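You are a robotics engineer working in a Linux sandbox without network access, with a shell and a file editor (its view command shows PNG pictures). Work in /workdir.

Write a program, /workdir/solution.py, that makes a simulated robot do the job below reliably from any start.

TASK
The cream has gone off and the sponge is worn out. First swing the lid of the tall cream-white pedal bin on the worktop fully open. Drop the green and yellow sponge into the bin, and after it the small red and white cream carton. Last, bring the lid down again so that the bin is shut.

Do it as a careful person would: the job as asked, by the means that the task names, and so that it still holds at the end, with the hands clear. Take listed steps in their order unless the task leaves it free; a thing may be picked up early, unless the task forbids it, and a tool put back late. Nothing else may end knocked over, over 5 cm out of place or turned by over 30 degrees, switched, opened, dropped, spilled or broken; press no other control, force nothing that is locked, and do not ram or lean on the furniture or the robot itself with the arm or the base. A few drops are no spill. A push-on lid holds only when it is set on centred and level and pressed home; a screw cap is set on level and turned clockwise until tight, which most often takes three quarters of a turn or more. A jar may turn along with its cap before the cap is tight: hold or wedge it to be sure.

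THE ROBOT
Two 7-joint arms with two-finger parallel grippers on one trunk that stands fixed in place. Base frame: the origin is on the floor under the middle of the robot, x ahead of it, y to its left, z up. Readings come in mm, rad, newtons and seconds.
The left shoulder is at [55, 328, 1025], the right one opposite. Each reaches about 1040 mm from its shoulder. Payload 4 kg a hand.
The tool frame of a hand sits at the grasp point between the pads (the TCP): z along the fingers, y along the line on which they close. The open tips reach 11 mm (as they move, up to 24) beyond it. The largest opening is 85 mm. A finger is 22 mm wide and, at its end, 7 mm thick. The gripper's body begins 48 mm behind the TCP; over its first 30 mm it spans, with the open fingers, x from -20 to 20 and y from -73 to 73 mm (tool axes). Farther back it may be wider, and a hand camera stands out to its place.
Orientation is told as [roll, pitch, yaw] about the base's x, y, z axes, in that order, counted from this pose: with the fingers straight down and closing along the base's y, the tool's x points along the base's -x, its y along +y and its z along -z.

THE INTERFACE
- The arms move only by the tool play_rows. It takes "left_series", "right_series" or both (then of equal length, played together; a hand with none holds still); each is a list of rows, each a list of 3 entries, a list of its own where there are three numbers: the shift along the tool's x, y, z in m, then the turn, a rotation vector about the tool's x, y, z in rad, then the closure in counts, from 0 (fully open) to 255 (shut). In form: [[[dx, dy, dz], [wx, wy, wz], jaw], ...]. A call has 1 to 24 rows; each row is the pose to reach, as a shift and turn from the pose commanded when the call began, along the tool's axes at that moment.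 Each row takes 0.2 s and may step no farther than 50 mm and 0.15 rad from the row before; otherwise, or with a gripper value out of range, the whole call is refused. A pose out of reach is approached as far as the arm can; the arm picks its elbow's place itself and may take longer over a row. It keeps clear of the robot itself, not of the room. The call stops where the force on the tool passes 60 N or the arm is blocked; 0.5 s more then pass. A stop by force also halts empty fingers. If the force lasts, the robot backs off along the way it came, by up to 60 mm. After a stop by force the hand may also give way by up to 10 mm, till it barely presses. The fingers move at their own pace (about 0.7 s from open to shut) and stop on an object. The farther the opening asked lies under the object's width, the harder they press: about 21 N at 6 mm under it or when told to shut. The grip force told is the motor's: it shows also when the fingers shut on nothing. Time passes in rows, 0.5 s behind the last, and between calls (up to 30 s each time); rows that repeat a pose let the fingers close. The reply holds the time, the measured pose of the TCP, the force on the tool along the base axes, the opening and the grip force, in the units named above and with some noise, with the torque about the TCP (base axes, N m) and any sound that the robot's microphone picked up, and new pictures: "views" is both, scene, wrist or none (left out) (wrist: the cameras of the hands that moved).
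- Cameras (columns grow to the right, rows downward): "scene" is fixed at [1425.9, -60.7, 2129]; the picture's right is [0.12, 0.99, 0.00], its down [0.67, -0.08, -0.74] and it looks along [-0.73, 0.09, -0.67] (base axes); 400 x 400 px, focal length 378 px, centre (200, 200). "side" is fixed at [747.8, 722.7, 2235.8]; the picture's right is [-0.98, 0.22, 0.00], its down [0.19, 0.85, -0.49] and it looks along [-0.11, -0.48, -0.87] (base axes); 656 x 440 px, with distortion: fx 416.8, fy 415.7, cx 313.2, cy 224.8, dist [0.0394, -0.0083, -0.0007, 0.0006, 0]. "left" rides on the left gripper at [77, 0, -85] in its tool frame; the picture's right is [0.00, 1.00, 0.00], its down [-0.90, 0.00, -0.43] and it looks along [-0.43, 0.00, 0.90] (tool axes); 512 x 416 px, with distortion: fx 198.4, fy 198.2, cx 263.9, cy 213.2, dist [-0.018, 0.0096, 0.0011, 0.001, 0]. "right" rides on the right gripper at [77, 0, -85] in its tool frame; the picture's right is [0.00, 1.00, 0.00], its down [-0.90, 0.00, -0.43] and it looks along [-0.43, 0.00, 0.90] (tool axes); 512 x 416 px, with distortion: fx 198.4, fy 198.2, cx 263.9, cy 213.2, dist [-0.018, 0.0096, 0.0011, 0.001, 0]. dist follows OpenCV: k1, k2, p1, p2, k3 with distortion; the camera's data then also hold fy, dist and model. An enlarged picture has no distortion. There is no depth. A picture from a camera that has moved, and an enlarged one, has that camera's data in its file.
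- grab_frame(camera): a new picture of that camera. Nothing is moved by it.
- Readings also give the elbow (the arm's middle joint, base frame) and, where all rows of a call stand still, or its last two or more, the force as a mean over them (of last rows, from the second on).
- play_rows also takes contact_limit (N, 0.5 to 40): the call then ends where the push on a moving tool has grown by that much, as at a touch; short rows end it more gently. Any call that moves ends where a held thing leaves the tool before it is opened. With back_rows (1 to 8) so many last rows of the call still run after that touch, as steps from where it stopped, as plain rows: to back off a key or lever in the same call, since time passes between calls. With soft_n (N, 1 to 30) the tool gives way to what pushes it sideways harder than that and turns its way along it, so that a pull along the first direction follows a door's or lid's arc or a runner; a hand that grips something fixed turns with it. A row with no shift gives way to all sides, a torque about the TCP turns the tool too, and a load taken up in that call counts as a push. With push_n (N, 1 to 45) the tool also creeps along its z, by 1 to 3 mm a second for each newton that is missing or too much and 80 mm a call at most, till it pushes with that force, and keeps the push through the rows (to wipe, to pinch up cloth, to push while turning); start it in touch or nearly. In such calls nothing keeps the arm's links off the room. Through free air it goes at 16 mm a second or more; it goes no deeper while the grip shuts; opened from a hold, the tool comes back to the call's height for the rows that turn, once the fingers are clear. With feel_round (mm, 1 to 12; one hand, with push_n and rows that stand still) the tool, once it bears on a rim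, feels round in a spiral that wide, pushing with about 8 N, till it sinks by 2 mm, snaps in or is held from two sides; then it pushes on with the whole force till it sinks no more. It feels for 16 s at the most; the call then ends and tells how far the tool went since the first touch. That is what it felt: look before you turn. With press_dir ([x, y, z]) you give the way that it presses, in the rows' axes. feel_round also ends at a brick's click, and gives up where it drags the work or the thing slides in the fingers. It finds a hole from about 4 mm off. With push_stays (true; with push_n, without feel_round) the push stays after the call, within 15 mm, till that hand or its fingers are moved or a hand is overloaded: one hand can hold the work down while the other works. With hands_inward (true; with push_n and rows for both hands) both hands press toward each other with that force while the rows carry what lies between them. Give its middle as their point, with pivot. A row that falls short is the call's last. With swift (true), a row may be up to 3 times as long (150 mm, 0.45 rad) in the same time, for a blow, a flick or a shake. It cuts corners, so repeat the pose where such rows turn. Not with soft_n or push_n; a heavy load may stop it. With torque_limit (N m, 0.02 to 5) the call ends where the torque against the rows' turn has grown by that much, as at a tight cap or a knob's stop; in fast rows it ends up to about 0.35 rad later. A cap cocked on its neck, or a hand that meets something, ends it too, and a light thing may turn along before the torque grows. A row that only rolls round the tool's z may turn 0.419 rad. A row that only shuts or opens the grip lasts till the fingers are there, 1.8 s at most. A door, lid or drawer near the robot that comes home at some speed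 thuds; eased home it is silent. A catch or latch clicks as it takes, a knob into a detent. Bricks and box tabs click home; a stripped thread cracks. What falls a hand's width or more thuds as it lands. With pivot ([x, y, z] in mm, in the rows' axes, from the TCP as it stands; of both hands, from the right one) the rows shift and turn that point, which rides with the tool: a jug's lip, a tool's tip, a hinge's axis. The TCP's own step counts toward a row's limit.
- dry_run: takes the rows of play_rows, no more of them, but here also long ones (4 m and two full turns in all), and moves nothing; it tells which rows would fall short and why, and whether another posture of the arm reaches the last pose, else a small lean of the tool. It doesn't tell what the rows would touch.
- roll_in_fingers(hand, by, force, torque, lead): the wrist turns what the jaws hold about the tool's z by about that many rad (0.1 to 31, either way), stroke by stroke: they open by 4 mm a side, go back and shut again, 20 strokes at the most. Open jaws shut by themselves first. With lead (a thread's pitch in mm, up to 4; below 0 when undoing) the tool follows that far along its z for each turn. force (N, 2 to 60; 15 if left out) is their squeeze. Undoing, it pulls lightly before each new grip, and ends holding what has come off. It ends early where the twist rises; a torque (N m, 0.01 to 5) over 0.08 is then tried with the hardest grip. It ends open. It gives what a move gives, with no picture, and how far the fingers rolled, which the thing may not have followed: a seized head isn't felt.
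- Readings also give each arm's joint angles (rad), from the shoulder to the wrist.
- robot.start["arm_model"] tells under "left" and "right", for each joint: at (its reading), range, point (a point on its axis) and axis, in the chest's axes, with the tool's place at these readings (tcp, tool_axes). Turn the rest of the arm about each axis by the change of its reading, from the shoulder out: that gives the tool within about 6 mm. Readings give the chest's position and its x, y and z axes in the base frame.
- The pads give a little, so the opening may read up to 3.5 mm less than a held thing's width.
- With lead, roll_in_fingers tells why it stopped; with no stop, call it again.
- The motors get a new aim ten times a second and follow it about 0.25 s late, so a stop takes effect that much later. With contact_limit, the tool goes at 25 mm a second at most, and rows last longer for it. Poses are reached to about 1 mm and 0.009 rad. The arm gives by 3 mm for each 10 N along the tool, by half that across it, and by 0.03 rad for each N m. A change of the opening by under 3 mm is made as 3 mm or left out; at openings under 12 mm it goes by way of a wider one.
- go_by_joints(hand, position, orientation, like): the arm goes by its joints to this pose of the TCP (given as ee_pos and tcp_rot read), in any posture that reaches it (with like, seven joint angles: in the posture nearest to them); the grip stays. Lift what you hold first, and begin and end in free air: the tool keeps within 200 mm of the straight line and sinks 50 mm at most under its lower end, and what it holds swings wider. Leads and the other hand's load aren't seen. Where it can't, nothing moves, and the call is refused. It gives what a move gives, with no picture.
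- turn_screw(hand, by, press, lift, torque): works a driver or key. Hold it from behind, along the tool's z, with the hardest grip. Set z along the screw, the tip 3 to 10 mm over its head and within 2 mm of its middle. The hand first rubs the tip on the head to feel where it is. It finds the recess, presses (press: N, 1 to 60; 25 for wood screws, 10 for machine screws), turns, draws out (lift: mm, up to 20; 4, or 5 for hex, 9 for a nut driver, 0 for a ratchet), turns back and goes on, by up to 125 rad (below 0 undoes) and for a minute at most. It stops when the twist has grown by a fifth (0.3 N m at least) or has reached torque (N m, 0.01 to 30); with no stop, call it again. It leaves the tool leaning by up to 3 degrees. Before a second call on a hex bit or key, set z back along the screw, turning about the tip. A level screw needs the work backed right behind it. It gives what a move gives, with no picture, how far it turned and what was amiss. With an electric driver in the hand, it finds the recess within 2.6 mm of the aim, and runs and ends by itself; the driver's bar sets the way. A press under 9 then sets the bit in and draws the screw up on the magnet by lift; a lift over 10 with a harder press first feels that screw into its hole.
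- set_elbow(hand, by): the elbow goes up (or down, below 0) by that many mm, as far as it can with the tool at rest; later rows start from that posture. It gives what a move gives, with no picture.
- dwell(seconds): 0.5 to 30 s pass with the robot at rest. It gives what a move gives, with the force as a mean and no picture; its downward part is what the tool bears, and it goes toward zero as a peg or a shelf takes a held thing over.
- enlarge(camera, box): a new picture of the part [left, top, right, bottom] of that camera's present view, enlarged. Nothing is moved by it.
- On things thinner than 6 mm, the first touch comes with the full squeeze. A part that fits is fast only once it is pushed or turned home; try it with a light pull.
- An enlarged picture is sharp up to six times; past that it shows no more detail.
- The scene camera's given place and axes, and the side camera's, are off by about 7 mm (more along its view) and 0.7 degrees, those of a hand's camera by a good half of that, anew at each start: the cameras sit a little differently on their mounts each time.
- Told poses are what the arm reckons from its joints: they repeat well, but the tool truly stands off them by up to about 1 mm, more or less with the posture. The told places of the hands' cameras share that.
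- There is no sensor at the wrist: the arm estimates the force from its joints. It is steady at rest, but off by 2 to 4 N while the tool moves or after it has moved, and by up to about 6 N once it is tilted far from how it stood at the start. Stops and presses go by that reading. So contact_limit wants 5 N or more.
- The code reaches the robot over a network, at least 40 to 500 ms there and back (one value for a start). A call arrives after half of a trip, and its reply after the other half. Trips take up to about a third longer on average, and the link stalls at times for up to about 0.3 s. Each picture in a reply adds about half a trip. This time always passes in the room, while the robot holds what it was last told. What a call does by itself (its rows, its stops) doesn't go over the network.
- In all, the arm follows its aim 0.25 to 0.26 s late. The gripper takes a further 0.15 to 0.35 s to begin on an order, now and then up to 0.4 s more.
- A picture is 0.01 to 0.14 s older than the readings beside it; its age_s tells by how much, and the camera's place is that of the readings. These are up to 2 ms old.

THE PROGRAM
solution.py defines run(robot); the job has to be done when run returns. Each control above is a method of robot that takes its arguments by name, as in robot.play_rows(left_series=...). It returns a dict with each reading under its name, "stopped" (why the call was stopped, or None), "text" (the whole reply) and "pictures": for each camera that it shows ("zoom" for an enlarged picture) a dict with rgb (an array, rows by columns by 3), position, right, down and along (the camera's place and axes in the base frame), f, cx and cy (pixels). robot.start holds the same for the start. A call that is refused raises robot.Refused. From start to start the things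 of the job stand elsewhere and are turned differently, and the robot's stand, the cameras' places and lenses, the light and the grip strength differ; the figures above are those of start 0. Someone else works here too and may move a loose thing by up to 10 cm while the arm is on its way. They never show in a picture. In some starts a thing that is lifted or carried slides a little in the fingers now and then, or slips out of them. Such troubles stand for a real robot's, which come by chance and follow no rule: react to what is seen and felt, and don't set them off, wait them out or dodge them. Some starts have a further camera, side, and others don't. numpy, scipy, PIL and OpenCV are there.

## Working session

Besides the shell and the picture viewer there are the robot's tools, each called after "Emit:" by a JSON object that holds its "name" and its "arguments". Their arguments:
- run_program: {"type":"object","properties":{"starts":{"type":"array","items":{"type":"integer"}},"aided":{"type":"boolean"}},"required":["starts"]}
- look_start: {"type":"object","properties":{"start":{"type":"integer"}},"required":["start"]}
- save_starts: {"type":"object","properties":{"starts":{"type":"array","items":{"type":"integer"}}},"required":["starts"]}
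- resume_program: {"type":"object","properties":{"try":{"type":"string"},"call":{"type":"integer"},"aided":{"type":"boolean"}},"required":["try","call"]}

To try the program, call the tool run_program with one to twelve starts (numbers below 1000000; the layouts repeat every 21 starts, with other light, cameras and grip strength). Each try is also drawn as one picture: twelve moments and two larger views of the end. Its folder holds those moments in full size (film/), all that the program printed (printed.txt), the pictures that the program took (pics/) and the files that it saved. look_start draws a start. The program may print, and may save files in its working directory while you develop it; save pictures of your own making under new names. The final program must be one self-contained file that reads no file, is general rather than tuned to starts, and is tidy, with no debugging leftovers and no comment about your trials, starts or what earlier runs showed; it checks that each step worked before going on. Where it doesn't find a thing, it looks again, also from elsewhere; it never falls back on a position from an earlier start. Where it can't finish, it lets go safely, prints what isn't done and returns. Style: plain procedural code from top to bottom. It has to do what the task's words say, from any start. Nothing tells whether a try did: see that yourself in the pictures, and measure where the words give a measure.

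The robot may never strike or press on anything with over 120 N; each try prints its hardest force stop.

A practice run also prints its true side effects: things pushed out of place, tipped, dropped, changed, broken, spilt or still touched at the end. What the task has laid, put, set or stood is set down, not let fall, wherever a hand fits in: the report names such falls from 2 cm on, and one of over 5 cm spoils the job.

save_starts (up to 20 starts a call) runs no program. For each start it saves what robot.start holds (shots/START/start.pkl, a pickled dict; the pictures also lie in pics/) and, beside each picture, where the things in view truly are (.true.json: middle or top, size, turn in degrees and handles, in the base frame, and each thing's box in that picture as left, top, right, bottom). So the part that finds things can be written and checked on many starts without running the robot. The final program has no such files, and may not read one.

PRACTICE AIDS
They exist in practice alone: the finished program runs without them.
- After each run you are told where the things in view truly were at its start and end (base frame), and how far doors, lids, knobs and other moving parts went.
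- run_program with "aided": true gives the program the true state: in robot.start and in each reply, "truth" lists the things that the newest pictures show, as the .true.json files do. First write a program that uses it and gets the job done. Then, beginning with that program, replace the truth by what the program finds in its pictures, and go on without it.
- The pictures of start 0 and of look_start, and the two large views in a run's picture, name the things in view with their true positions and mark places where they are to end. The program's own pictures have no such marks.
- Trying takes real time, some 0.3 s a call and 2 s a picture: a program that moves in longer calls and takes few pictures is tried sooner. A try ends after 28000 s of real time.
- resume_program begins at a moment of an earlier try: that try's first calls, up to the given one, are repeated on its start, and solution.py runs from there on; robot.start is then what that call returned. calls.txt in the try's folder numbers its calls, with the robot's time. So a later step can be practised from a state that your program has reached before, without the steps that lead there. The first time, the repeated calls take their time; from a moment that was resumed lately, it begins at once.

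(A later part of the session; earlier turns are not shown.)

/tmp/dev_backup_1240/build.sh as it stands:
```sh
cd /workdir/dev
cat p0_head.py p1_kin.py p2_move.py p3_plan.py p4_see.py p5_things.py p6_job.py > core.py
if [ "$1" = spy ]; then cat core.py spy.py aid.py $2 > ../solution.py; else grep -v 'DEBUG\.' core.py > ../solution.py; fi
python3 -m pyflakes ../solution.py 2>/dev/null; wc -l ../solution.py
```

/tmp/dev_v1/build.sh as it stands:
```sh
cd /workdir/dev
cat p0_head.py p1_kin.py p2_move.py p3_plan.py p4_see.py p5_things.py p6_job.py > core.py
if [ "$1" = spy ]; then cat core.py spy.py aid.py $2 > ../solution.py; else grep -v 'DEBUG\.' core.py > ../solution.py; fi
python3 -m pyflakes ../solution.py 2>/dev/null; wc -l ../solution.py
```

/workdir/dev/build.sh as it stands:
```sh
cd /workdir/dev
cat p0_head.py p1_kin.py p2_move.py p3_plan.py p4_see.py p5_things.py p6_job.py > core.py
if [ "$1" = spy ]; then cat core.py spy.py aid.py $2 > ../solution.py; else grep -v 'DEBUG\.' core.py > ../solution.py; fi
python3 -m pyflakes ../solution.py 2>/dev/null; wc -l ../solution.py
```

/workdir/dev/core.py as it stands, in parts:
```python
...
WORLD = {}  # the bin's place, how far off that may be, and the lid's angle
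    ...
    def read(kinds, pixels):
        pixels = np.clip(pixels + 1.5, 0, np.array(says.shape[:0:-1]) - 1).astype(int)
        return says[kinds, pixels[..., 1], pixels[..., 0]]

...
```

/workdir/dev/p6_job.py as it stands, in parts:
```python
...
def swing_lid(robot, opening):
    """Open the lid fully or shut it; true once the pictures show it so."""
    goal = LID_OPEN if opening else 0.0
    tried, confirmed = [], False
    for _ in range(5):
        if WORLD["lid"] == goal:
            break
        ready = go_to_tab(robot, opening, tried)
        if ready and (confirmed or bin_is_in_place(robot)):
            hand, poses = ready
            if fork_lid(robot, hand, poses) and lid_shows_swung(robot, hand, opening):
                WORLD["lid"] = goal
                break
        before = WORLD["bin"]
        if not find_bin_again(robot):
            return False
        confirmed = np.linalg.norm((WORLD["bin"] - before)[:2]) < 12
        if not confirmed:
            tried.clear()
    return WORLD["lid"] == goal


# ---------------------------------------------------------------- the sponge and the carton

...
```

```bash
cd /workdir/dev && cat p5_things.py p1_kin.py
```

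```text
# ---------------------------------------------------------------- finding the sponge and the carton

# A thing's model holds its size, points on its skin with their normals and kinds of surface,
# the colours to seek it by (keys) and to tell it by in the bin (marks), the likeness that a close
# look must show (sure), the share of its width that the fingers are told to close to (squeeze)
# and its turn on each face it may rest on.

GREEN, YELLOW, RED, LABEL = range(4)  # kinds of surface
TRUST = np.array([1, 0.8, 1.5, 0.3])  # how telling each kind is


def ramp(value, low, high):
    return np.clip((value - low) / (high - low), 0, 1)


def colours(view):
    """For each kind of surface, how well each pixel fits it, from 0 to 1."""
    smooth = cv2.GaussianBlur(view["rgb"].astype("f4") / 255, (0, 0), 0.6)
    hue, rich, bright = cv2.split(cv2.cvtColor(smooth, cv2.COLOR_RGB2HSV))

    def near(middle, spread):
        return ramp(np.abs(wrap(hue - middle, 360)), spread + 5, spread - 5)

    green = near(130, 42) * ramp(rich, 0.12, 0.24) * ramp(bright, 0.06, 0.14)
    washed_out = 0.25 * ramp(bright, 0.9, 0.99)
    yellow = near(55, 20) * ramp(rich + washed_out, 0.2, 0.36) * ramp(bright, 0.2, 0.35)
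    red = near(0, 20) * ramp(rich + 0.2 * bright, 0.4, 0.55) * ramp(bright, 0.16, 0.3)
    pale = ramp(rich, 0.45, 0.25) * ramp(bright, 0.3, 0.55)
    glare = 0.5 * pale * ramp(bright, 0.85, 0.95)  # may hide yellow or red
    sky = 0.5 * near(190, 20) * ramp(rich, 0.15, 0.3) * ramp(bright, 0.2, 0.3)  # may hide green
    return np.maximum([green, yellow, red, pale], [sky, glare, 0.6 * glare, red])


def box_skin(size):
    """Points spread over a box's faces, and their normals scaled by the area they stand for."""
    counts = np.round(size / 7).astype(int)
    lines = [(np.arange(n) + 0.5 - n / 2) * length / n for n, length in zip(counts, size)]
    points, normals = [], []
    for k, sign in itertools.product(range(3), (1, -1)):
        face = block(*lines[:k], [sign * size[k] / 2], *lines[k + 1:])
        points.append(face)
        normals.append(np.tile(sign * np.eye(3)[k] / size[k] / len(face), (len(face), 1)))
    return np.vstack(points), np.vstack(normals) * size.prod()


def sponge_model():
    """Yellow foam under a green scourer. It rests flat, flipped, on an edge or on an end."""
    size = np.array([90.0, 60.0, 32.0])
    points, normals = box_skin(size)
    return {"size": size, "points": points, "normals": normals,
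            "kinds": np.where(points[:, 2] > 8, GREEN, YELLOW),
            "keys": [GREEN, YELLOW], "marks": [GREEN, YELLOW], "sure": 0.55, "squeeze": 0.63,
            "rests": turn(np.pi / 2 * np.array([[0, 0, 0], [2, 0, 0], [1, 0, 0], [0, 1, 0]]))}


def carton_model():
    """White with red ends, ears and foot bands, and a yellow cap. It stands or lies."""
    size = np.array([55.0, 55.0, 119.0])
    points, normals = box_skin(size)
    cap, cap_normals = box_skin(np.array([24.0, 24.0, 14.0]))
    x, y, z = np.abs(points[:, 0]), np.abs(points[:, 1]), points[:, 2]
    red = (np.abs(z) > 59) | ((x > 27) & (z - y > 33)) | ((y > 27) & (z < -43))
    bare = (z < 59) | (np.hypot(x, y) > 18)
    return {"size": size, "points": np.vstack([points[bare], cap + 66.5 * UP]),
            "normals": np.vstack([normals[bare], cap_normals]),
            "kinds": np.append(np.where(red, RED, LABEL)[bare], [YELLOW] * len(cap)),
            "keys": [RED, YELLOW], "marks": [RED], "sure": 0.3, "squeeze": 0.8,
            "rests": turn(np.pi / 2 * np.array([[0, 0, 0], [1, 0, 0], [0, 1, 0]]))}


def evidence(view):
    """What each pixel says for or against each kind of surface. The bin and arms hide things."""
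    says = TRUST[:, None, None] * (2 * colours(view) - 1) * view["free"]
    hidden = np.zeros(view["free"].shape, "u1")
    for points, _, _ in bin_parts(WORLD["bin"], WORLD["lid"], view["position"]):
        paint(hidden, view, points, 1)
    says[:, hidden > 0] = np.maximum(says[:, hidden > 0], 0) * [[1], [0], [1], [0]]
    return np.pad(says, ((0, 0), (1, 1), (1, 1)))


def halo(view, size, centres, axes):
    """Pixels just outside the outline of a box, for each of many poses."""
    middle, depth = project(view, centres[:, None])
    corners = centres[:, None] + block(*np.outer(size, [-0.5, 0.5])) @ axes.swapaxes(1, 2)
    ways = rings([(1, 0)], 20)[:, :2]
    reach = ((project(view, corners)[0] - middle) @ ways.T).max(1)
    reach += 2 + 7 * view["focus"][0] / np.maximum(depth, 50)
    return middle + ways * (reach[:, None] / np.maximum(ways @ ways.T, 0.01)).min(2)[..., None]


def likeness(view, says, model, centres, axes, every):
    """How much speaks for a thing at each of many poses, and how much could at best.

    A colour that goes on beyond the thing's outline speaks against it.
    """
    def read(kinds, pixels):
        pixels = np.clip(pixels + 1.5, 0, np.array(says.shape[:0:-1]) - 1).astype(int)
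        return says[kinds, pixels[..., 1], pixels[..., 0]]

    points, normals, kinds = (model[key][::every] for key in ("points", "normals", "kinds"))
    eye = (view["position"] - centres)[:, None] @ axes
    area = np.maximum(eye[:, 0] @ normals.T - (points * normals).sum(1), 0)
    area /= np.linalg.norm(eye, axis=2)
    pixels, depth = project(view, centres[:, None] + points @ axes.swapaxes(1, 2))
    score = (area * read(kinds, pixels) * (depth > 30)).sum(1)
    around = halo(view, model["size"], centres, axes)
    for kind in np.unique(kinds):
        score -= 2 * read(kind, around).clip(0).mean(1) * (area @ (kinds == kind))
    return score, area @ TRUST[kinds]


def fit_thing(view, says, model, rest, seed):
    """The thing, resting on a given face and covering a seed point, as it best explains a view."""
    extent = np.abs(rest) @ model["size"]
    yaws = RNG.uniform(-np.pi, np.pi, (1500, 1))
    offsets = turn(yaws * UP) @ (RNG.uniform(-0.6, 0.6, (1500, 3)) * extent)[..., None]
    tries = np.hstack([seed[:2] + offsets[:, :2, 0], yaws])
    for every, keep, spread in [(5, 12, 12), (3, 5, 8), (1, 2, 5), (1, 1, 3), (1, 1, 2), (1, 1, 0)]:
        centres = np.column_stack([tries[:, :2], np.full(len(tries), WORKTOP + extent[2] / 2)])
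        axes = turn(tries[:, 2:] * UP) @ rest
        score, best = likeness(view, says, model, centres, axes, every)
        kept = tries[np.argsort(-score)[:keep]]
        tries = np.repeat(kept, 40, 0) + RNG.uniform(-1, 1, (40 * keep, 3)) * spread * [1, 1, 0.03]
        tries = np.vstack([kept, tries])
    k = score.argmax()
    return {"centre": centres[k], "axes": axes[k], "size": model["size"],
            "score": score[k], "share": score[k] / best[k]}


def in_reach(point):
    """Whether a point is outside the bin, in front of the robot and within an arm's length."""
    spans = [np.linalg.norm((point - ARM[hand]["shoulder"])[:2]) for hand in HANDS]
    outside = np.linalg.norm(point[:2] - WORLD["bin"][:2]) > BIN_RADIUS
    return outside and point[0] > -50 and 200 < min(spans) < 900


def sightings(view, model, lost_at):
    """What looks like the thing in a view: right side up, or fallen near where it was lost."""
    says, found = evidence(view), []
    for key in model["keys"]:
        patches = (says[key, 1:-1, 1:-1] > 0.1).astype("u1")
        patches = cv2.morphologyEx(patches, cv2.MORPH_CLOSE, np.ones((3, 3)))
        _, _, stats, middles = cv2.connectedComponentsWithStats(patches)
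        for area, middle in zip(stats[1:, 4], middles[1:]):
            ray = view["axes"] @ np.append((middle - view["centre"]) / view["focus"], 1)
            for k, rest in enumerate(model["rests"]):
                level = WORKTOP + 0.85 * np.abs(rest[2]) @ model["size"]
                depth = (level - view["position"][2]) / min(ray[2], -1e-3)
                seed = view["position"] + depth * ray
                fallen = lost_at is not None and np.linalg.norm((seed - lost_at)[:2]) < 400
                fitting = 150 < area * (depth / view["focus"][0]) ** 2 < 12000
                if fitting and (fallen or (k, key) == (0, model["keys"][0])) and in_reach(seed):
                    found.append(fit_thing(view, says, model, rest, seed))
    found.sort(key=lambda fit: -fit["score"])
    return [fit for k, fit in enumerate(found) if in_reach(fit["centre"]) and all(
        np.linalg.norm(fit["centre"] - other["centre"]) > 90 for other in found[:k])]


def spot(views, model, lost_at, least, wrong=()):
    """The most convincing sighting of the thing, or None. Refuted places count for less."""
    best, most = None, least
    for view in views:
        for fit in sightings(view, model, lost_at):
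            worth = fit["share"] * (1 if view["name"] in HANDS else 0.85)
            worth *= 0.6 ** sum(np.linalg.norm(fit["centre"] - place) < 60 for place in wrong)
            if worth > most:
                best, most = fit, worth
    return best


def shows_in_bin(robot, hand, model):
    """Whether a hand's camera sees enough of the thing's colours through the bin's mouth."""
    axis = WORLD["bin"] * [1, 1, 0]
    view = look_closer(robot, look(robot, [hand])[0], axis + (WORKTOP + 55) * UP, 140)[-1]
    mouth = np.zeros(view["free"].shape, "f4")
    paint(mouth, view, rings([(100, BIN_RIM)]) + axis, 1)
    coloured = (colours(view)[model["marks"]] > 0.55).any(0) * mouth * view["free"]
    coloured = cv2.morphologyEx(coloured, cv2.MORPH_OPEN, np.ones((3, 3)))
    area = coloured.sum() * ((view["position"][2] - WORKTOP) / view["focus"][0]) ** 2
    DEBUG.update(area=area)
    return area > 300


# ---------------------------------------------------------------- the arms

def load_arms(start):
    chest, axes = np.array(start["chest position"]), np.array(start["chest axes"]).T
    for hand, model in start["arm_model"].items():
        joint_axes = unit(np.array(model["axis"]) @ axes.T)
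        points = np.array(model["point"] + [model["tcp"]]) @ axes.T + chest
        cross = np.array([np.cross(np.eye(3), a) for a in joint_axes])
        ARM[hand] = {
            "at": np.array(model["at"]), "range": np.array(model["range"]).T, "axes": joint_axes,
            "foot": points[0], "shoulder": points[1], "links": np.diff(points, axis=0),
            "cross": cross, "cross2": cross @ cross,
            "tool": Rotation.from_matrix(axes @ np.array(model["tool_axes"]).T).as_matrix()}


def forward(hand, q):
    """For rows of joint angles: TCP, tool axes, a point on each joint and each joint's axis."""
    arm = ARM[hand]
    change = (np.atleast_2d(q) - arm["at"])[..., None, None]
    turns = np.eye(3) + np.sin(change) * arm["cross"] + (1 - np.cos(change)) * arm["cross2"]
    r = np.tile(np.eye(3), (len(turns), 1, 1))
    p = np.tile(arm["foot"], (len(turns), 1))
    points, axes = [], []
    for j in range(7):
        points.append(p)
        axes.append(r @ arm["axes"][j])
        r = r @ turns[:, j]
        p = p + r @ arm["links"][j]
    return p, r @ arm["tool"], np.stack(points, 1), np.stack(axes, 1)


def solve(hand, q, p, r, rounds, spare=0.0):
    """Least joint motion from each row of q toward its pose, and whether it gets there."""
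    low, high = ARM[hand]["range"]
    for k in range(rounds + 1):
        at_p, at_r, points, axes = forward(hand, q)
        error = np.hstack([(p - at_p) / 400, turn_vector(r @ at_r.transpose(0, 2, 1))])
        if k == rounds:
            return q, np.linalg.norm(error, axis=1) < 0.004
        jacobian = np.concatenate([np.cross(axes, at_p[:, None] - points) / 400, axes], 2)
        square = jacobian.transpose(0, 2, 1) @ jacobian + 5e-4 * np.eye(6)
        change = (jacobian @ np.linalg.solve(square, error[..., None]))[..., 0]
        change /= np.maximum(1, np.abs(change).max(1, keepdims=True) / 0.5)
        q = np.clip(q + change, low + spare, high - spare)


def postures(hand, poses, tries):
    """Various postures that reach the poses, each with the number of its pose."""
    p, r = (np.array(part) for part in zip(*poses))
    wrist = p - 310 * r[:, :, 2]
    near = np.flatnonzero(np.linalg.norm(wrist - ARM[hand]["shoulder"], axis=1) < 730)
    if not len(near):
        return np.zeros((0, 7)), near
    which = np.repeat(near, tries)
    seeds = joints(hand) + RNG.normal(0, 1, (len(which), 7)) * [0.9, 0.7, 1.2, 0.4, 1.5, 1.0, 1.8]
    seeds[::tries] = joints(hand)
    q, reached = solve(hand, np.clip(seeds, *ARM[hand]["range"]), p[which], r[which], 30, 0.15)
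    return q[reached], which[reached]


def follow(hand, q, paths):
    """Joints along each path of poses as the arm itself would take them, and their strain."""
    low, high = ARM[hand]["range"]
    trail, fine = [q], np.ones(len(q), bool)
    for p, r in zip(paths[0].swapaxes(0, 1), paths[1].swapaxes(0, 1)):
        q, reached = solve(hand, q, p, r, 3)
        trail.append(q)
        fine &= reached
    trail = np.stack(trail, 1)
    spare = np.minimum(trail - low, high - trail).min(2)
    jump = np.abs(np.diff(trail, axis=1)).max(axis=(1, 2))
    fine &= (spare.min(1) >= np.minimum(0.08, spare[:, 0])) & (jump < 0.5)
    strain = 24 * np.maximum(0, 0.55 - spare.min(1)) ** 2 + 6 * np.maximum(0, jump - 0.2)
    return trail, np.where(fine, strain, np.inf)


def stack_paths(paths):
    """Paths of poses as two arrays, the short ones padded with their last pose."""
    n = max(map(len, paths))
    padded = [path + path[-1:] * (n - len(path)) for path in paths]
    return tuple(np.array([[pose[k] for pose in path] for path in padded]) for k in (0, 1))


# ---------------------------------------------------------------- clearance

def arm_balls(hand, q, opening=None):
    """Balls that cover the arm: 0-4 upper arm, 5-8 forearm, 9-10 wrist, the last 4 fingers."""
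    p, r, points, _ = forward(hand, q)
    shoulder, elbow, wrist = points[:, 1], points[:, 3], points[:, 5]
    arm = [shoulder + (elbow - shoulder) * k / 4 for k in range(5)]
    arm += [elbow + (wrist - elbow) * k / 4 for k in range(1, 5)]
    y = (opening or NOW[hand + "_gripper_width"]) / 2
    on_tool = np.array([
        [0, 0, -240, 52], [0, 0, -175, 50], [0, 0, -120, 44], [0, 0, -75, 28],
        [82, -32, -97, 26], [82, 32, -97, 26], [0, -30 - y / 2, -62, 24], [0, 30 + y / 2, -62, 24],
        [0, -y - 12, -28, 16], [0, y + 12, -28, 16], [0, -y - 3, 0, 12], [0, y + 3, 0, 12]])
    centres = np.concatenate([np.stack(arm, 1), p[:, None] + on_tool[:, :3] @ r.swapaxes(1, 2)], 1)
    return centres, np.concatenate([[68, 58, 55, 58, 68, 56, 50, 52, 60], on_tool[:, 3]])


def box_gap(offsets, half):
    out = np.abs(offsets) - half
    return np.linalg.norm(np.maximum(out, 0), axis=-1) + np.minimum(out.max(-1), 0)


def drum_gap(offsets, radius, bottom, top):
    flat = np.stack([np.hypot(offsets[..., 0], offsets[..., 1]),
                     offsets[..., 2] - (top + bottom) / 2], -1)
    return box_gap(flat, [radius, (top - bottom) / 2])


def bin_gap(points, angle):
    """Distance of rows of points from the bin, with its lid at one angle or one for each row."""
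    place = WORLD["bin"]
    body = (points - [place[0], place[1], 0]) @ lid_frame(place, 0.0)[1]
    middle, axes = lid_frame(place, np.broadcast_to(angle, len(points)))
    lid = (points - middle[:, None]) @ axes
    return np.minimum.reduce([
        drum_gap(body, BIN_RADIUS + 2, WORKTOP, BIN_RIM),
        box_gap(body - [145, 0, WORKTOP + 25], [28, 42, 25]),
        drum_gap(lid, BIN_RADIUS, -4, 14), drum_gap(lid, 100, 0, 32),
        box_gap(lid - [130, 0, 2], [TAB_REACH - 130, 40, 3])])


def clearance(hand, q, angle=None, opening=None, low=False, at_tab=False, load=None):
    """Least gap between the arm and anything else, for each row of joint angles.

    low: the hand may come down to the worktop. at_tab: its fingers may touch the lid.
    load: balls (tool frame) that cover what the hand holds.
    """
    centres, radii = arm_balls(hand, q, opening)
    floor = centres[..., 2] - radii - OVER_CLUTTER
    if low:
        floor[:, 11:] += OVER_CLUTTER - WORKTOP - 10
    gaps = [floor[:, 4:-4 if low else None] + 15]
    to_bin = bin_gap(centres, WORLD["lid"] if angle is None else angle) - radii - WORLD["doubt"]
    gaps.append(to_bin[:, :-4] + 10 if at_tab else to_bin)
    gaps.append(drum_gap(centres - [-50, 0, 0], 35, 700, 1500) - radii)
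    gaps.append(box_gap(centres - [-45, 0, 1550], [100, 110, 70]) - radii)
    gaps.append(drum_gap(centres[:, 4:] - ARM[hand]["shoulder"], 55, -300, 50) - radii[4:])
    own = np.linalg.norm(centres[:, 10:, None] - centres[:, None, 1:4], axis=-1)
    gaps.append((own - radii[1:4]).min(-1) - radii[10:])
    other, other_radii = arm_balls(other_hand(hand), joints(other_hand(hand)))
    for centre, radius in zip(other[0], other_radii):
        gaps.append(np.linalg.norm(centres - centre, axis=-1) - radii - radius - 15)
    if load is not None:
        p, r, _, _ = forward(hand, q)
        held = p[:, None] + load[:, :3] @ r.swapaxes(1, 2)
        gaps.append(bin_gap(held, WORLD["lid"]) - load[:, 3])
        if not low:
            gaps.append(held[..., 2] - load[:, 3] - OVER_CLUTTER + 15)
    return np.min([gap.min(1) for gap in gaps], axis=0)


def crowding(hand, trails, need, angles=None, **how):
    """Cost of passing close to things along each trail of joints; endless under `need`."""
    n, m = trails.shape[:2]
    if not n:
        return np.zeros(0)
    angle = None if angles is None else np.tile(angles, n)
    gap = clearance(hand, trails.reshape(-1, 7), angle, **how).reshape(n, m).min(1)
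    return np.where(gap >= need, np.maximum(0, need + 35 - gap) / 25, np.inf)


def elbow_rise(hand, q):
    """Height of the elbow over the line from shoulder to wrist. Joint moves keep it positive."""
    points = forward(hand, q)[2]
    upper, line = points[:, 3] - points[:, 1], unit(points[:, 5] - points[:, 1])
    return upper[:, 2] - line[:, 2] * (upper * line).sum(1)


def effort(hand, q):
    """Cost of going to each posture by the joints."""
    rise = elbow_rise(hand, q)
    cost = 0.25 * np.linalg.norm(q - joints(hand), axis=1) + np.maximum(0, 50 - rise) / 60
    return np.where(rise > 5, cost, np.inf)


def repetition(hand, q, tried):
    """Cost of each posture for being like one that has already failed."""
    return sum(3 * (np.abs(q - other).max(1) < 0.6) for used, other in tried if used == hand)


def ways_out(hand, q, **how):
    """A posture and those that straight moves of the tool reach from it, with their costs."""
    p, r = pose_of(hand, q)
    ways = [d for d in itertools.product((-1, 0, 1), repeat=3) if any(d)]
    ways = unit(ways + [-r[:, 2], (ARM[hand]["shoulder"] - p) * [1, 1, 0]])
    shifts = np.vstack([ways * far for far in (40, 90, 150, 230, 320)])
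    paths = stack_paths([[(p + shift * k / 10, r) for k in range(1, 11)] for shift in shifts])
    trails, cost = follow(hand, np.tile(q, (len(shifts), 1)), paths)
    gaps = clearance(hand, trails.reshape(-1, 7), **how).reshape(len(shifts), -1)
    cost += 0.3 + np.linalg.norm(shifts, axis=1) / 200 + np.maximum(0, 100 - gaps[:, -1]) / 40
    cost[(gaps.min(1) < np.minimum(gaps[:, 0] - 2, 25)) | (gaps[:, -1] < ROOMY)] = np.inf
    return np.vstack([q, trails[:, -1]]), np.append(max(0, ROOMY - gaps[0, 0]) / 3, cost)


def joint_distance(a, b):
    return np.linalg.norm((a - b) * [1.5, 1.5, 1.0, 1.2, 0.7, 0.7, 0.4], axis=-1)


def free_stretch(a, b, is_free):
    """The postures on the joint move from a to b, up to the first that is not free."""
    line = np.linspace(a, b, int(joint_distance(a, b) / 0.04) + 2)
    free = is_free(line)
    return line if free.all() else line[:free.argmin()]


def is_open(a, b, is_free):
    stretch = free_stretch(a, b, is_free)
    return len(stretch) > 0 and np.allclose(stretch[-1], b)


def grow_trees(hand, firsts, lasts, is_free):
    """Corners of a way from one set of postures to another, by two random trees, or None."""
    trees = [[[q] for q in firsts], [[q] for q in lasts]]  # each entry: the way from a root
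    for k in range(1200):
        target = firsts[0] + (lasts[0] - firsts[0]) * RNG.random()
        target += RNG.normal(0, RNG.uniform(0.2, 1.2), 7)
        target = np.clip(target, *(ARM[hand]["range"] + [[0.3], [-0.3]]))
        for second, tree in enumerate(trees[::1 if k % 2 else -1]):
            way = tree[joint_distance(np.array([way[-1] for way in tree]), target).argmin()]
            stretch = free_stretch(way[-1], target, is_free)
            if len(stretch) < 4:
                break
            tree.append(way + [stretch[-1]])
            if second and np.allclose(stretch[-1], target):
                return trees[0][-1] + trees[1][-1][-2::-1]
            target = stretch[-1]
    return None


def pull_tight(way, is_free):
    """Shorten a way in joint space by dropping corners or drawing them in."""
    for _ in range(4):
        for k in range(len(way) - 2, 0, -1):
            before, corner, after = way[k - 1:k + 2]
            if is_open(before, after, is_free):
                del way[k]
                continue
            for share in (0.6, 0.3, 0.15):
                q = corner + share * ((before + after) / 2 - corner)
                if is_open(before, q, is_free) and is_open(q, after, is_free):
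                    way[k] = q
                    break
    return way


def find_route(hand, goal, barred, **how):
    """Corners of a free way in joint space, or None. It passes none of the barred postures.

    From or to a cramped posture, it begins or ends a straight move of the tool away from it.
    """
    ends = np.array([joints(hand), goal])
    end_gaps, end_rises = clearance(hand, ends, **how), elbow_rise(hand, ends)

    def is_free(q):
        away = np.abs(q[:, None] - ends).max(-1)
        need = np.minimum(ROOMY - 10, (end_gaps - 3 + 50 * away).min(1))
        rise = np.minimum(0, (end_rises - 15 + 40 * away).min(1))
        free = (clearance(hand, q, **how) >= need) & (elbow_rise(hand, q) >= rise)
        for posture in barred:
            free &= np.abs(q - posture).max(1) > 0.2
        return free

    sets = []
    for end in ends:
        q, cost = ways_out(hand, end, **how)
        cost[~is_free(q)] = np.inf
        best = [k for k in np.argsort(cost)[:25] if cost[k] < cost.min() + 2]
        if not best:
            return None
        sets.append((q[best], cost[best]))
    (firsts, first_cost), (lasts, last_cost) = sets
    cost = first_cost[:, None] + last_cost + joint_distance(firsts[:, None], lasts)
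    for a, b in zip(*np.unravel_index(np.argsort(cost, axis=None)[:80], cost.shape)):
        if is_open(firsts[a], lasts[b], is_free):
            return [firsts[a], lasts[b]]
    way = grow_trees(hand, firsts, lasts, is_free)
    return way and pull_tight(way, is_free)


def foresee(hand, poses, need, angles=None, **how):
    """Posture in which the arm would end if it went through these poses now, or None."""
    trail, cost = follow(hand, joints(hand)[None], stack_paths([poses]))
    cost += crowding(hand, trail[:, 1:], need, angles, **how)
    return trail[0, -1] if cost[0] < np.inf else None
```

```bash
cd /workdir/dev && python3 - <<'E'
s=open('p6_job.py').read()
old='''        if not confirmed:
            tried.clear()
    return WORLD["lid"] == goal
'''
new='''        if not confirmed:
            tried.clear()
        elif WORLD["lid"] == goal:
            WORLD["bin"] = before  # the fingers found the tab by it
    return WORLD["lid"] == goal
'''
assert old in s
open('p6_job.py','w').write(s.replace(old,new))
E
cat uns.py; bash build.sh spy uns.py
```

```text
_fl=fork_lid; _ls=lid_shows_swung; _run=run; H={'n':{True:0,False:0}}
def run(robot):
    H['mode']=int(np.asarray(robot.start['pictures']['scene']['rgb']).astype(int).sum())%3
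    print('mode',H['mode']); _run(robot)
def fork_lid(robot,hand,poses):
    opening=poses[-3][0][2]>poses[2][0][2]; H['n'][bool(opening)]+=1
    if H['n'][bool(opening)]==1:
        if H['mode']==1: poses=[(p-r[:,2]*(70 if k==0 else 0)*0-r[:,2]*(0 if k in(0,len(poses)-1) else 35 if k in(1,len(poses)-2) else 70),r) for k,(p,r) in enumerate(poses)]
        if H['mode']==2 and opening:
            p,r=poses[-4]; p0,r0=poses[-5]; p=(p+p0)/2; poses=poses[:-4]+[(p,r),(p-r[:,2]*35,r),(p-r[:,2]*70,r)]
    return _fl(robot,hand,poses)
def lid_shows_swung(robot,hand,opening):
    r=_ls(robot,hand,opening)
    return False if H['mode']==0 and H['n'][bool(opening)]==1 else r
1629 ../solution.py
```

Emit:
{"name": "run_program", "arguments": {"starts": [1,22,43], "aided": true}}

```text
start 1: the program ran to its end; ended at 294 s after 130 calls; force stops 0; side effects: none; picture: runs/028_start1/film.png
truly, at the start (base frame, mm): pedal bin lid middle [709.0, -145.0, 1263.0], turned to -0.0 degrees (shut 0.0, open 94.0); sponge middle [439.0, 258.0, 916.0]; pedal bin middle [710.0, -145.0, 1072.0], turned -94.0 degrees; single cream carton middle [414.0, -497.0, 966.0], turned -7.0 degrees; lid middle [414.0, -497.0, 1031.0], turned -7.0 degrees; pedal middle [560.0, -135.0, 939.0], turned to -0.0 degrees (shut 0.0, open 6.0); top left drawer unit drawer middle [627.0, 330.0, 779.0], slid to 0.0 (shut 0.0, open 475.0); teaspoon middle [675.0, 120.0, 907.0], turned -96.0 degrees; medium steel bowl middle [771.0, -432.0, 952.0], turned -90.0 degrees
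truly, at the end (base frame, mm): pedal bin lid middle [708.0, -145.0, 1263.0], turned to -0.0 degrees (shut 0.0, open 94.0); pedal bin middle [709.0, -145.0, 1072.0], turned -94.0 degrees
truly, parts that move: pedal bin lid turns from 0 (shut) to 94 (open) degrees: -0 at the start, -0 to 94 on the way, -0 at the end; pedal turns from 0 (shut) to 6 (open) degrees: -0 at the start, -0 to -0 on the way, -0 at the end; top left drawer unit drawer slides from 0 (shut) to 475 (open) mm: 0 at the start, 0 to 0 on the way, 0 at the end; back left ring key slides from 0 (shut) to 2 (open) mm: -0 at the start, -0 to -0 on the way, -0 at the end; front left ring key slides from 0 (shut) to 2 (open) mm: -0 at the start, -0 to -0 on the way, -0 at the end; hob power key slides from 0 (shut) to 2 (open) mm: -0 at the start, -0 to -0 on the way, -0 at the end
mode 0
The job is done.

start 22: the program ran to its end; ended at 275 s after 133 calls; force stops 0; side effects: none; picture: runs/028_start22/film.png
truly, at the start (base frame, mm): pedal bin lid middle [709.0, -145.0, 1263.0], turned to -0.0 degrees (shut 0.0, open 94.0); sponge middle [439.0, 258.0, 916.0]; pedal bin middle [710.0, -145.0, 1072.0], turned -94.0 degrees; single cream carton middle [414.0, -497.0, 966.0], turned -7.0 degrees; lid middle [414.0, -497.0, 1031.0], turned -7.0 degrees; pedal middle [560.0, -135.0, 939.0], turned to -0.0 degrees (shut 0.0, open 6.0); top left drawer unit drawer middle [627.0, 330.0, 779.0], slid to 0.0 (shut 0.0, open 475.0); teaspoon middle [675.0, 120.0, 907.0], turned -96.0 degrees; medium steel bowl middle [771.0, -432.0, 952.0], turned -90.0 degrees
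truly, at the end (base frame, mm): pedal bin lid middle [708.0, -145.0, 1263.0], turned to -0.0 degrees (shut 0.0, open 94.0); pedal bin middle [710.0, -145.0, 1072.0], turned -94.0 degrees
truly, parts that move: pedal bin lid turns from 0 (shut) to 94 (open) degrees: -0 at the start, -0 to 94 on the way, -0 at the end; pedal turns from 0 (shut) to 6 (open) degrees: -0 at the start, -0 to -0 on the way, -0 at the end; top left drawer unit drawer slides from 0 (shut) to 475 (open) mm: 0 at the start, 0 to 0 on the way, 0 at the end; back left ring key slides from 0 (shut) to 2 (open) mm: -0 at the start, -0 to -0 on the way, -0 at the end; front left ring key slides from 0 (shut) to 2 (open) mm: -0 at the start, -0 to -0 on the way, -0 at the end; hob power key slides from 0 (shut) to 2 (open) mm: -0 at the start, -0 to -0 on the way, -0 at the end; middle ring key slides from 0 (shut) to 2 (open) mm: -0 at the start, -0 to -0 on the way, -0 at the end; right ring key slides from 0 (shut) to 2 (open) mm: -0 at the start, -0 to -0 on the way, -0 at the end
mode 0
The job is done.

start 43: the program ran to its end; ended at 257 s after 134 calls; force stops 0; side effects: none; picture: runs/028_start43/film.png
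truly, at the start (base frame, mm): pedal bin lid middle [709.0, -145.0, 1263.0], turned to -0.0 degrees (shut 0.0, open 94.0); sponge middle [439.0, 258.0, 916.0]; pedal bin middle [710.0, -145.0, 1072.0], turned -94.0 degrees; single cream carton middle [414.0, -497.0, 966.0], turned -7.0 degrees; lid middle [414.0, -497.0, 1031.0], turned -7.0 degrees; pedal middle [560.0, -135.0, 939.0], turned to -0.0 degrees (shut 0.0, open 6.0); top left drawer unit drawer middle [627.0, 330.0, 779.0], slid to 0.0 (shut 0.0, open 475.0); teaspoon middle [675.0, 120.0, 907.0], turned -96.0 degrees; medium steel bowl middle [771.0, -432.0, 952.0], turned -90.0 degrees
truly, at the end (base frame, mm): pedal bin lid middle [709.0, -145.0, 1263.0], turned to -0.0 degrees (shut 0.0, open 94.0); pedal bin middle [710.0, -145.0, 1072.0], turned -94.0 degrees
truly, parts that move: pedal bin lid turns from 0 (shut) to 94 (open) degrees: -0 at the start, -0 to 94 on the way, -0 at the end; pedal turns from 0 (shut) to 6 (open) degrees: -0 at the start, -0 to -0 on the way, -0 at the end; top left drawer unit drawer slides from 0 (shut) to 475 (open) mm: 0 at the start, 0 to 0 on the way, 0 at the end; back left ring key slides from 0 (shut) to 2 (open) mm: -0 at the start, -0 to -0 on the way, -0 at the end; front left ring key slides from 0 (shut) to 2 (open) mm: -0 at the start, -0 to -0 on the way, -0 at the end; hob power key slides from 0 (shut) to 2 (open) mm: -0 at the start, -0 to -0 on the way, -0 at the end; middle ring key slides from 0 (shut) to 2 (open) mm: -0 at the start, -0 to -0 on the way, -0 at the end; right ring key slides from 0 (shut) to 2 (open) mm: -0 at the start, -0 to -0 on the way, -0 at the end
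mode 0
The job is done.
```

```bash
cd /workdir/dev && for s in 1 22 43; do echo == $s; grep -E "fork_lid|swing_lid|survey_bin|lid_shows|drop_in_bin|plan_swing" ../runs/028_start$s/log.txt | cut -c1-170; done; bash build.sh; awk 'length>100{print FILENAME": "FNR": "length}' ../solution.py; grep -nE "DEBUG|truth|open\(|pickle|\.json" ../solution.py; python3 -c "import ast;ast.parse(open('../solution.py').read())"; cp ../solution.py clean_v3.py
```

```text
== 1
  63.3    survey_bin -> True  bin [ 706.73 -149.15    3.06] lid 0.0 TABERR [3. 3. 0.] truelid -0.0 cpu5
  63.3      plan_swing True -> [right {side:-1 swing:[ 0.44 -0.21] tilt:0.91} [-0.67  0.24 -0.2   1.96  1.58 -1.51  0.62]]   cpu0
 107.0    fork_lid -> True   cpu0
 107.0    lid_shows_swung -> True {angle:93.80 shares:[0.39]}  cpu0
 133.8      survey_bin -> True  bin [ 710.88 -155.57    3.08] lid 94.0 TABERR [0. 9. 2.] truelid 94.0 cpu10
 133.8  swing_lid -> True  bin [ 706.73 -149.15    3.06] lid 94.0 TABERR [-0.  6. -3.] truelid 94.0 cpu13
 178.1  drop_in_bin sponge -> True   cpu4
 216.4  drop_in_bin carton -> True   cpu6
 221.1      plan_swing False -> [right {side:-1 swing:[ 0.44 -0.21] tilt:0.73} [-0.63  0.77 -1.36  0.76 -0.24  0.6   0.75]]   cpu1
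 259.2    fork_lid -> True   cpu0
 259.2    lid_shows_swung -> True   cpu0
 293.3      survey_bin -> True  bin [ 705.58 -148.7     3.07] lid 0.0 TABERR [3. 3. 0.] truelid -0.0 cpu5
 293.3  swing_lid -> True  bin [ 706.73 -149.15    3.06] lid 0.0 TABERR [2. 2. 0.] truelid -0.0 cpu9
== 22
  58.1    survey_bin -> True  bin [ 710.14 -147.07    3.05] lid 0.0 TABERR [-0. -1.  0.] truelid -0.0 cpu6
  58.1      plan_swing True -> [right {side:-1 swing:[ 0.44 -0.21] tilt:0.91} [-0.65  0.24 -0.2   1.96  1.57 -1.49  0.63]]   cpu0
  99.5    fork_lid -> True   cpu0
  99.5    lid_shows_swung -> True {angle:94.26 shares:[0.41]}  cpu0
 127.0      survey_bin -> True  bin [ 715.12 -153.48    3.08] lid 94.0 TABERR [0. 7. 6.] truelid 94.0 cpu9
 127.0  swing_lid -> True  bin [ 710.14 -147.07    3.05] lid 94.0 TABERR [0. 4. 0.] truelid 94.0 cpu13
 173.6  drop_in_bin sponge -> True   cpu5
 205.9  drop_in_bin carton -> True   cpu5
 210.2      plan_swing False -> [right {side:-1 swing:[ 0.44 -0.21] tilt:0.73} [-0.11  0.53  0.26  0.79  1.48 -1.02 -2.01]]   cpu1
 246.6    fork_lid -> True   cpu0
 246.6    lid_shows_swung -> True   cpu0
 275.1      survey_bin -> True  bin [ 710.25 -146.64    3.06] lid 0.0 TABERR [-0. -0.  0.] truelid -0.0 cpu6
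 275.1  swing_lid -> True  bin [ 710.14 -147.07    3.05] lid 0.0 TABERR [-0. -1.  0.] truelid -0.0 cpu9
== 43
  54.8    survey_bin -> True  bin [ 710.47 -146.75    3.06] lid 0.0 TABERR [-1.  0.  0.] truelid -0.0 cpu5
  54.8      plan_swing True -> [right {side:-1 swing:[ 0.44 -0.21] tilt:0.91} [-0.65  0.24 -0.19  1.95  1.58 -1.5   0.62]]   cpu0
  94.2    fork_lid -> True   cpu0
  94.2    lid_shows_swung -> True {angle:94.31 shares:[0.53]}  cpu0
 117.0      survey_bin -> True  bin [ 713.89 -152.83    3.08] lid 94.0 TABERR [0. 6. 4.] truelid 94.0 cpu10
 117.0  swing_lid -> True  bin [ 710.47 -146.75    3.06] lid 94.0 TABERR [0. 3. 1.] truelid 94.0 cpu13
 164.3  drop_in_bin sponge -> True   cpu4
 194.8  drop_in_bin carton -> True   cpu5
 197.9      plan_swing False -> [right {side:-1 swing:[ 0.44 -0.21] tilt:0.91} [ 0.03  0.39  0.29  0.96  1.58 -0.79 -2.02]]   cpu1
 229.5    fork_lid -> True   cpu0
 229.5    lid_shows_swung -> True   cpu0
 257.4      survey_bin -> True  bin [ 709.8  -146.61    3.07] lid 0.0 TABERR [0. 1. 0.] truelid -0.0 cpu5
 257.4  swing_lid -> True  bin [ 710.47 -146.75    3.06] lid 0.0 TABERR [-1.  0.  0.] truelid -0.0 cpu9
1535 ../solution.py
310:def is_open(a, b, is_free):
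339:            if is_open(before, after, is_free):
344:                if is_open(before, q, is_free) and is_open(q, after, is_free):
378:        if is_open(firsts[a], lasts[b], is_free):
```

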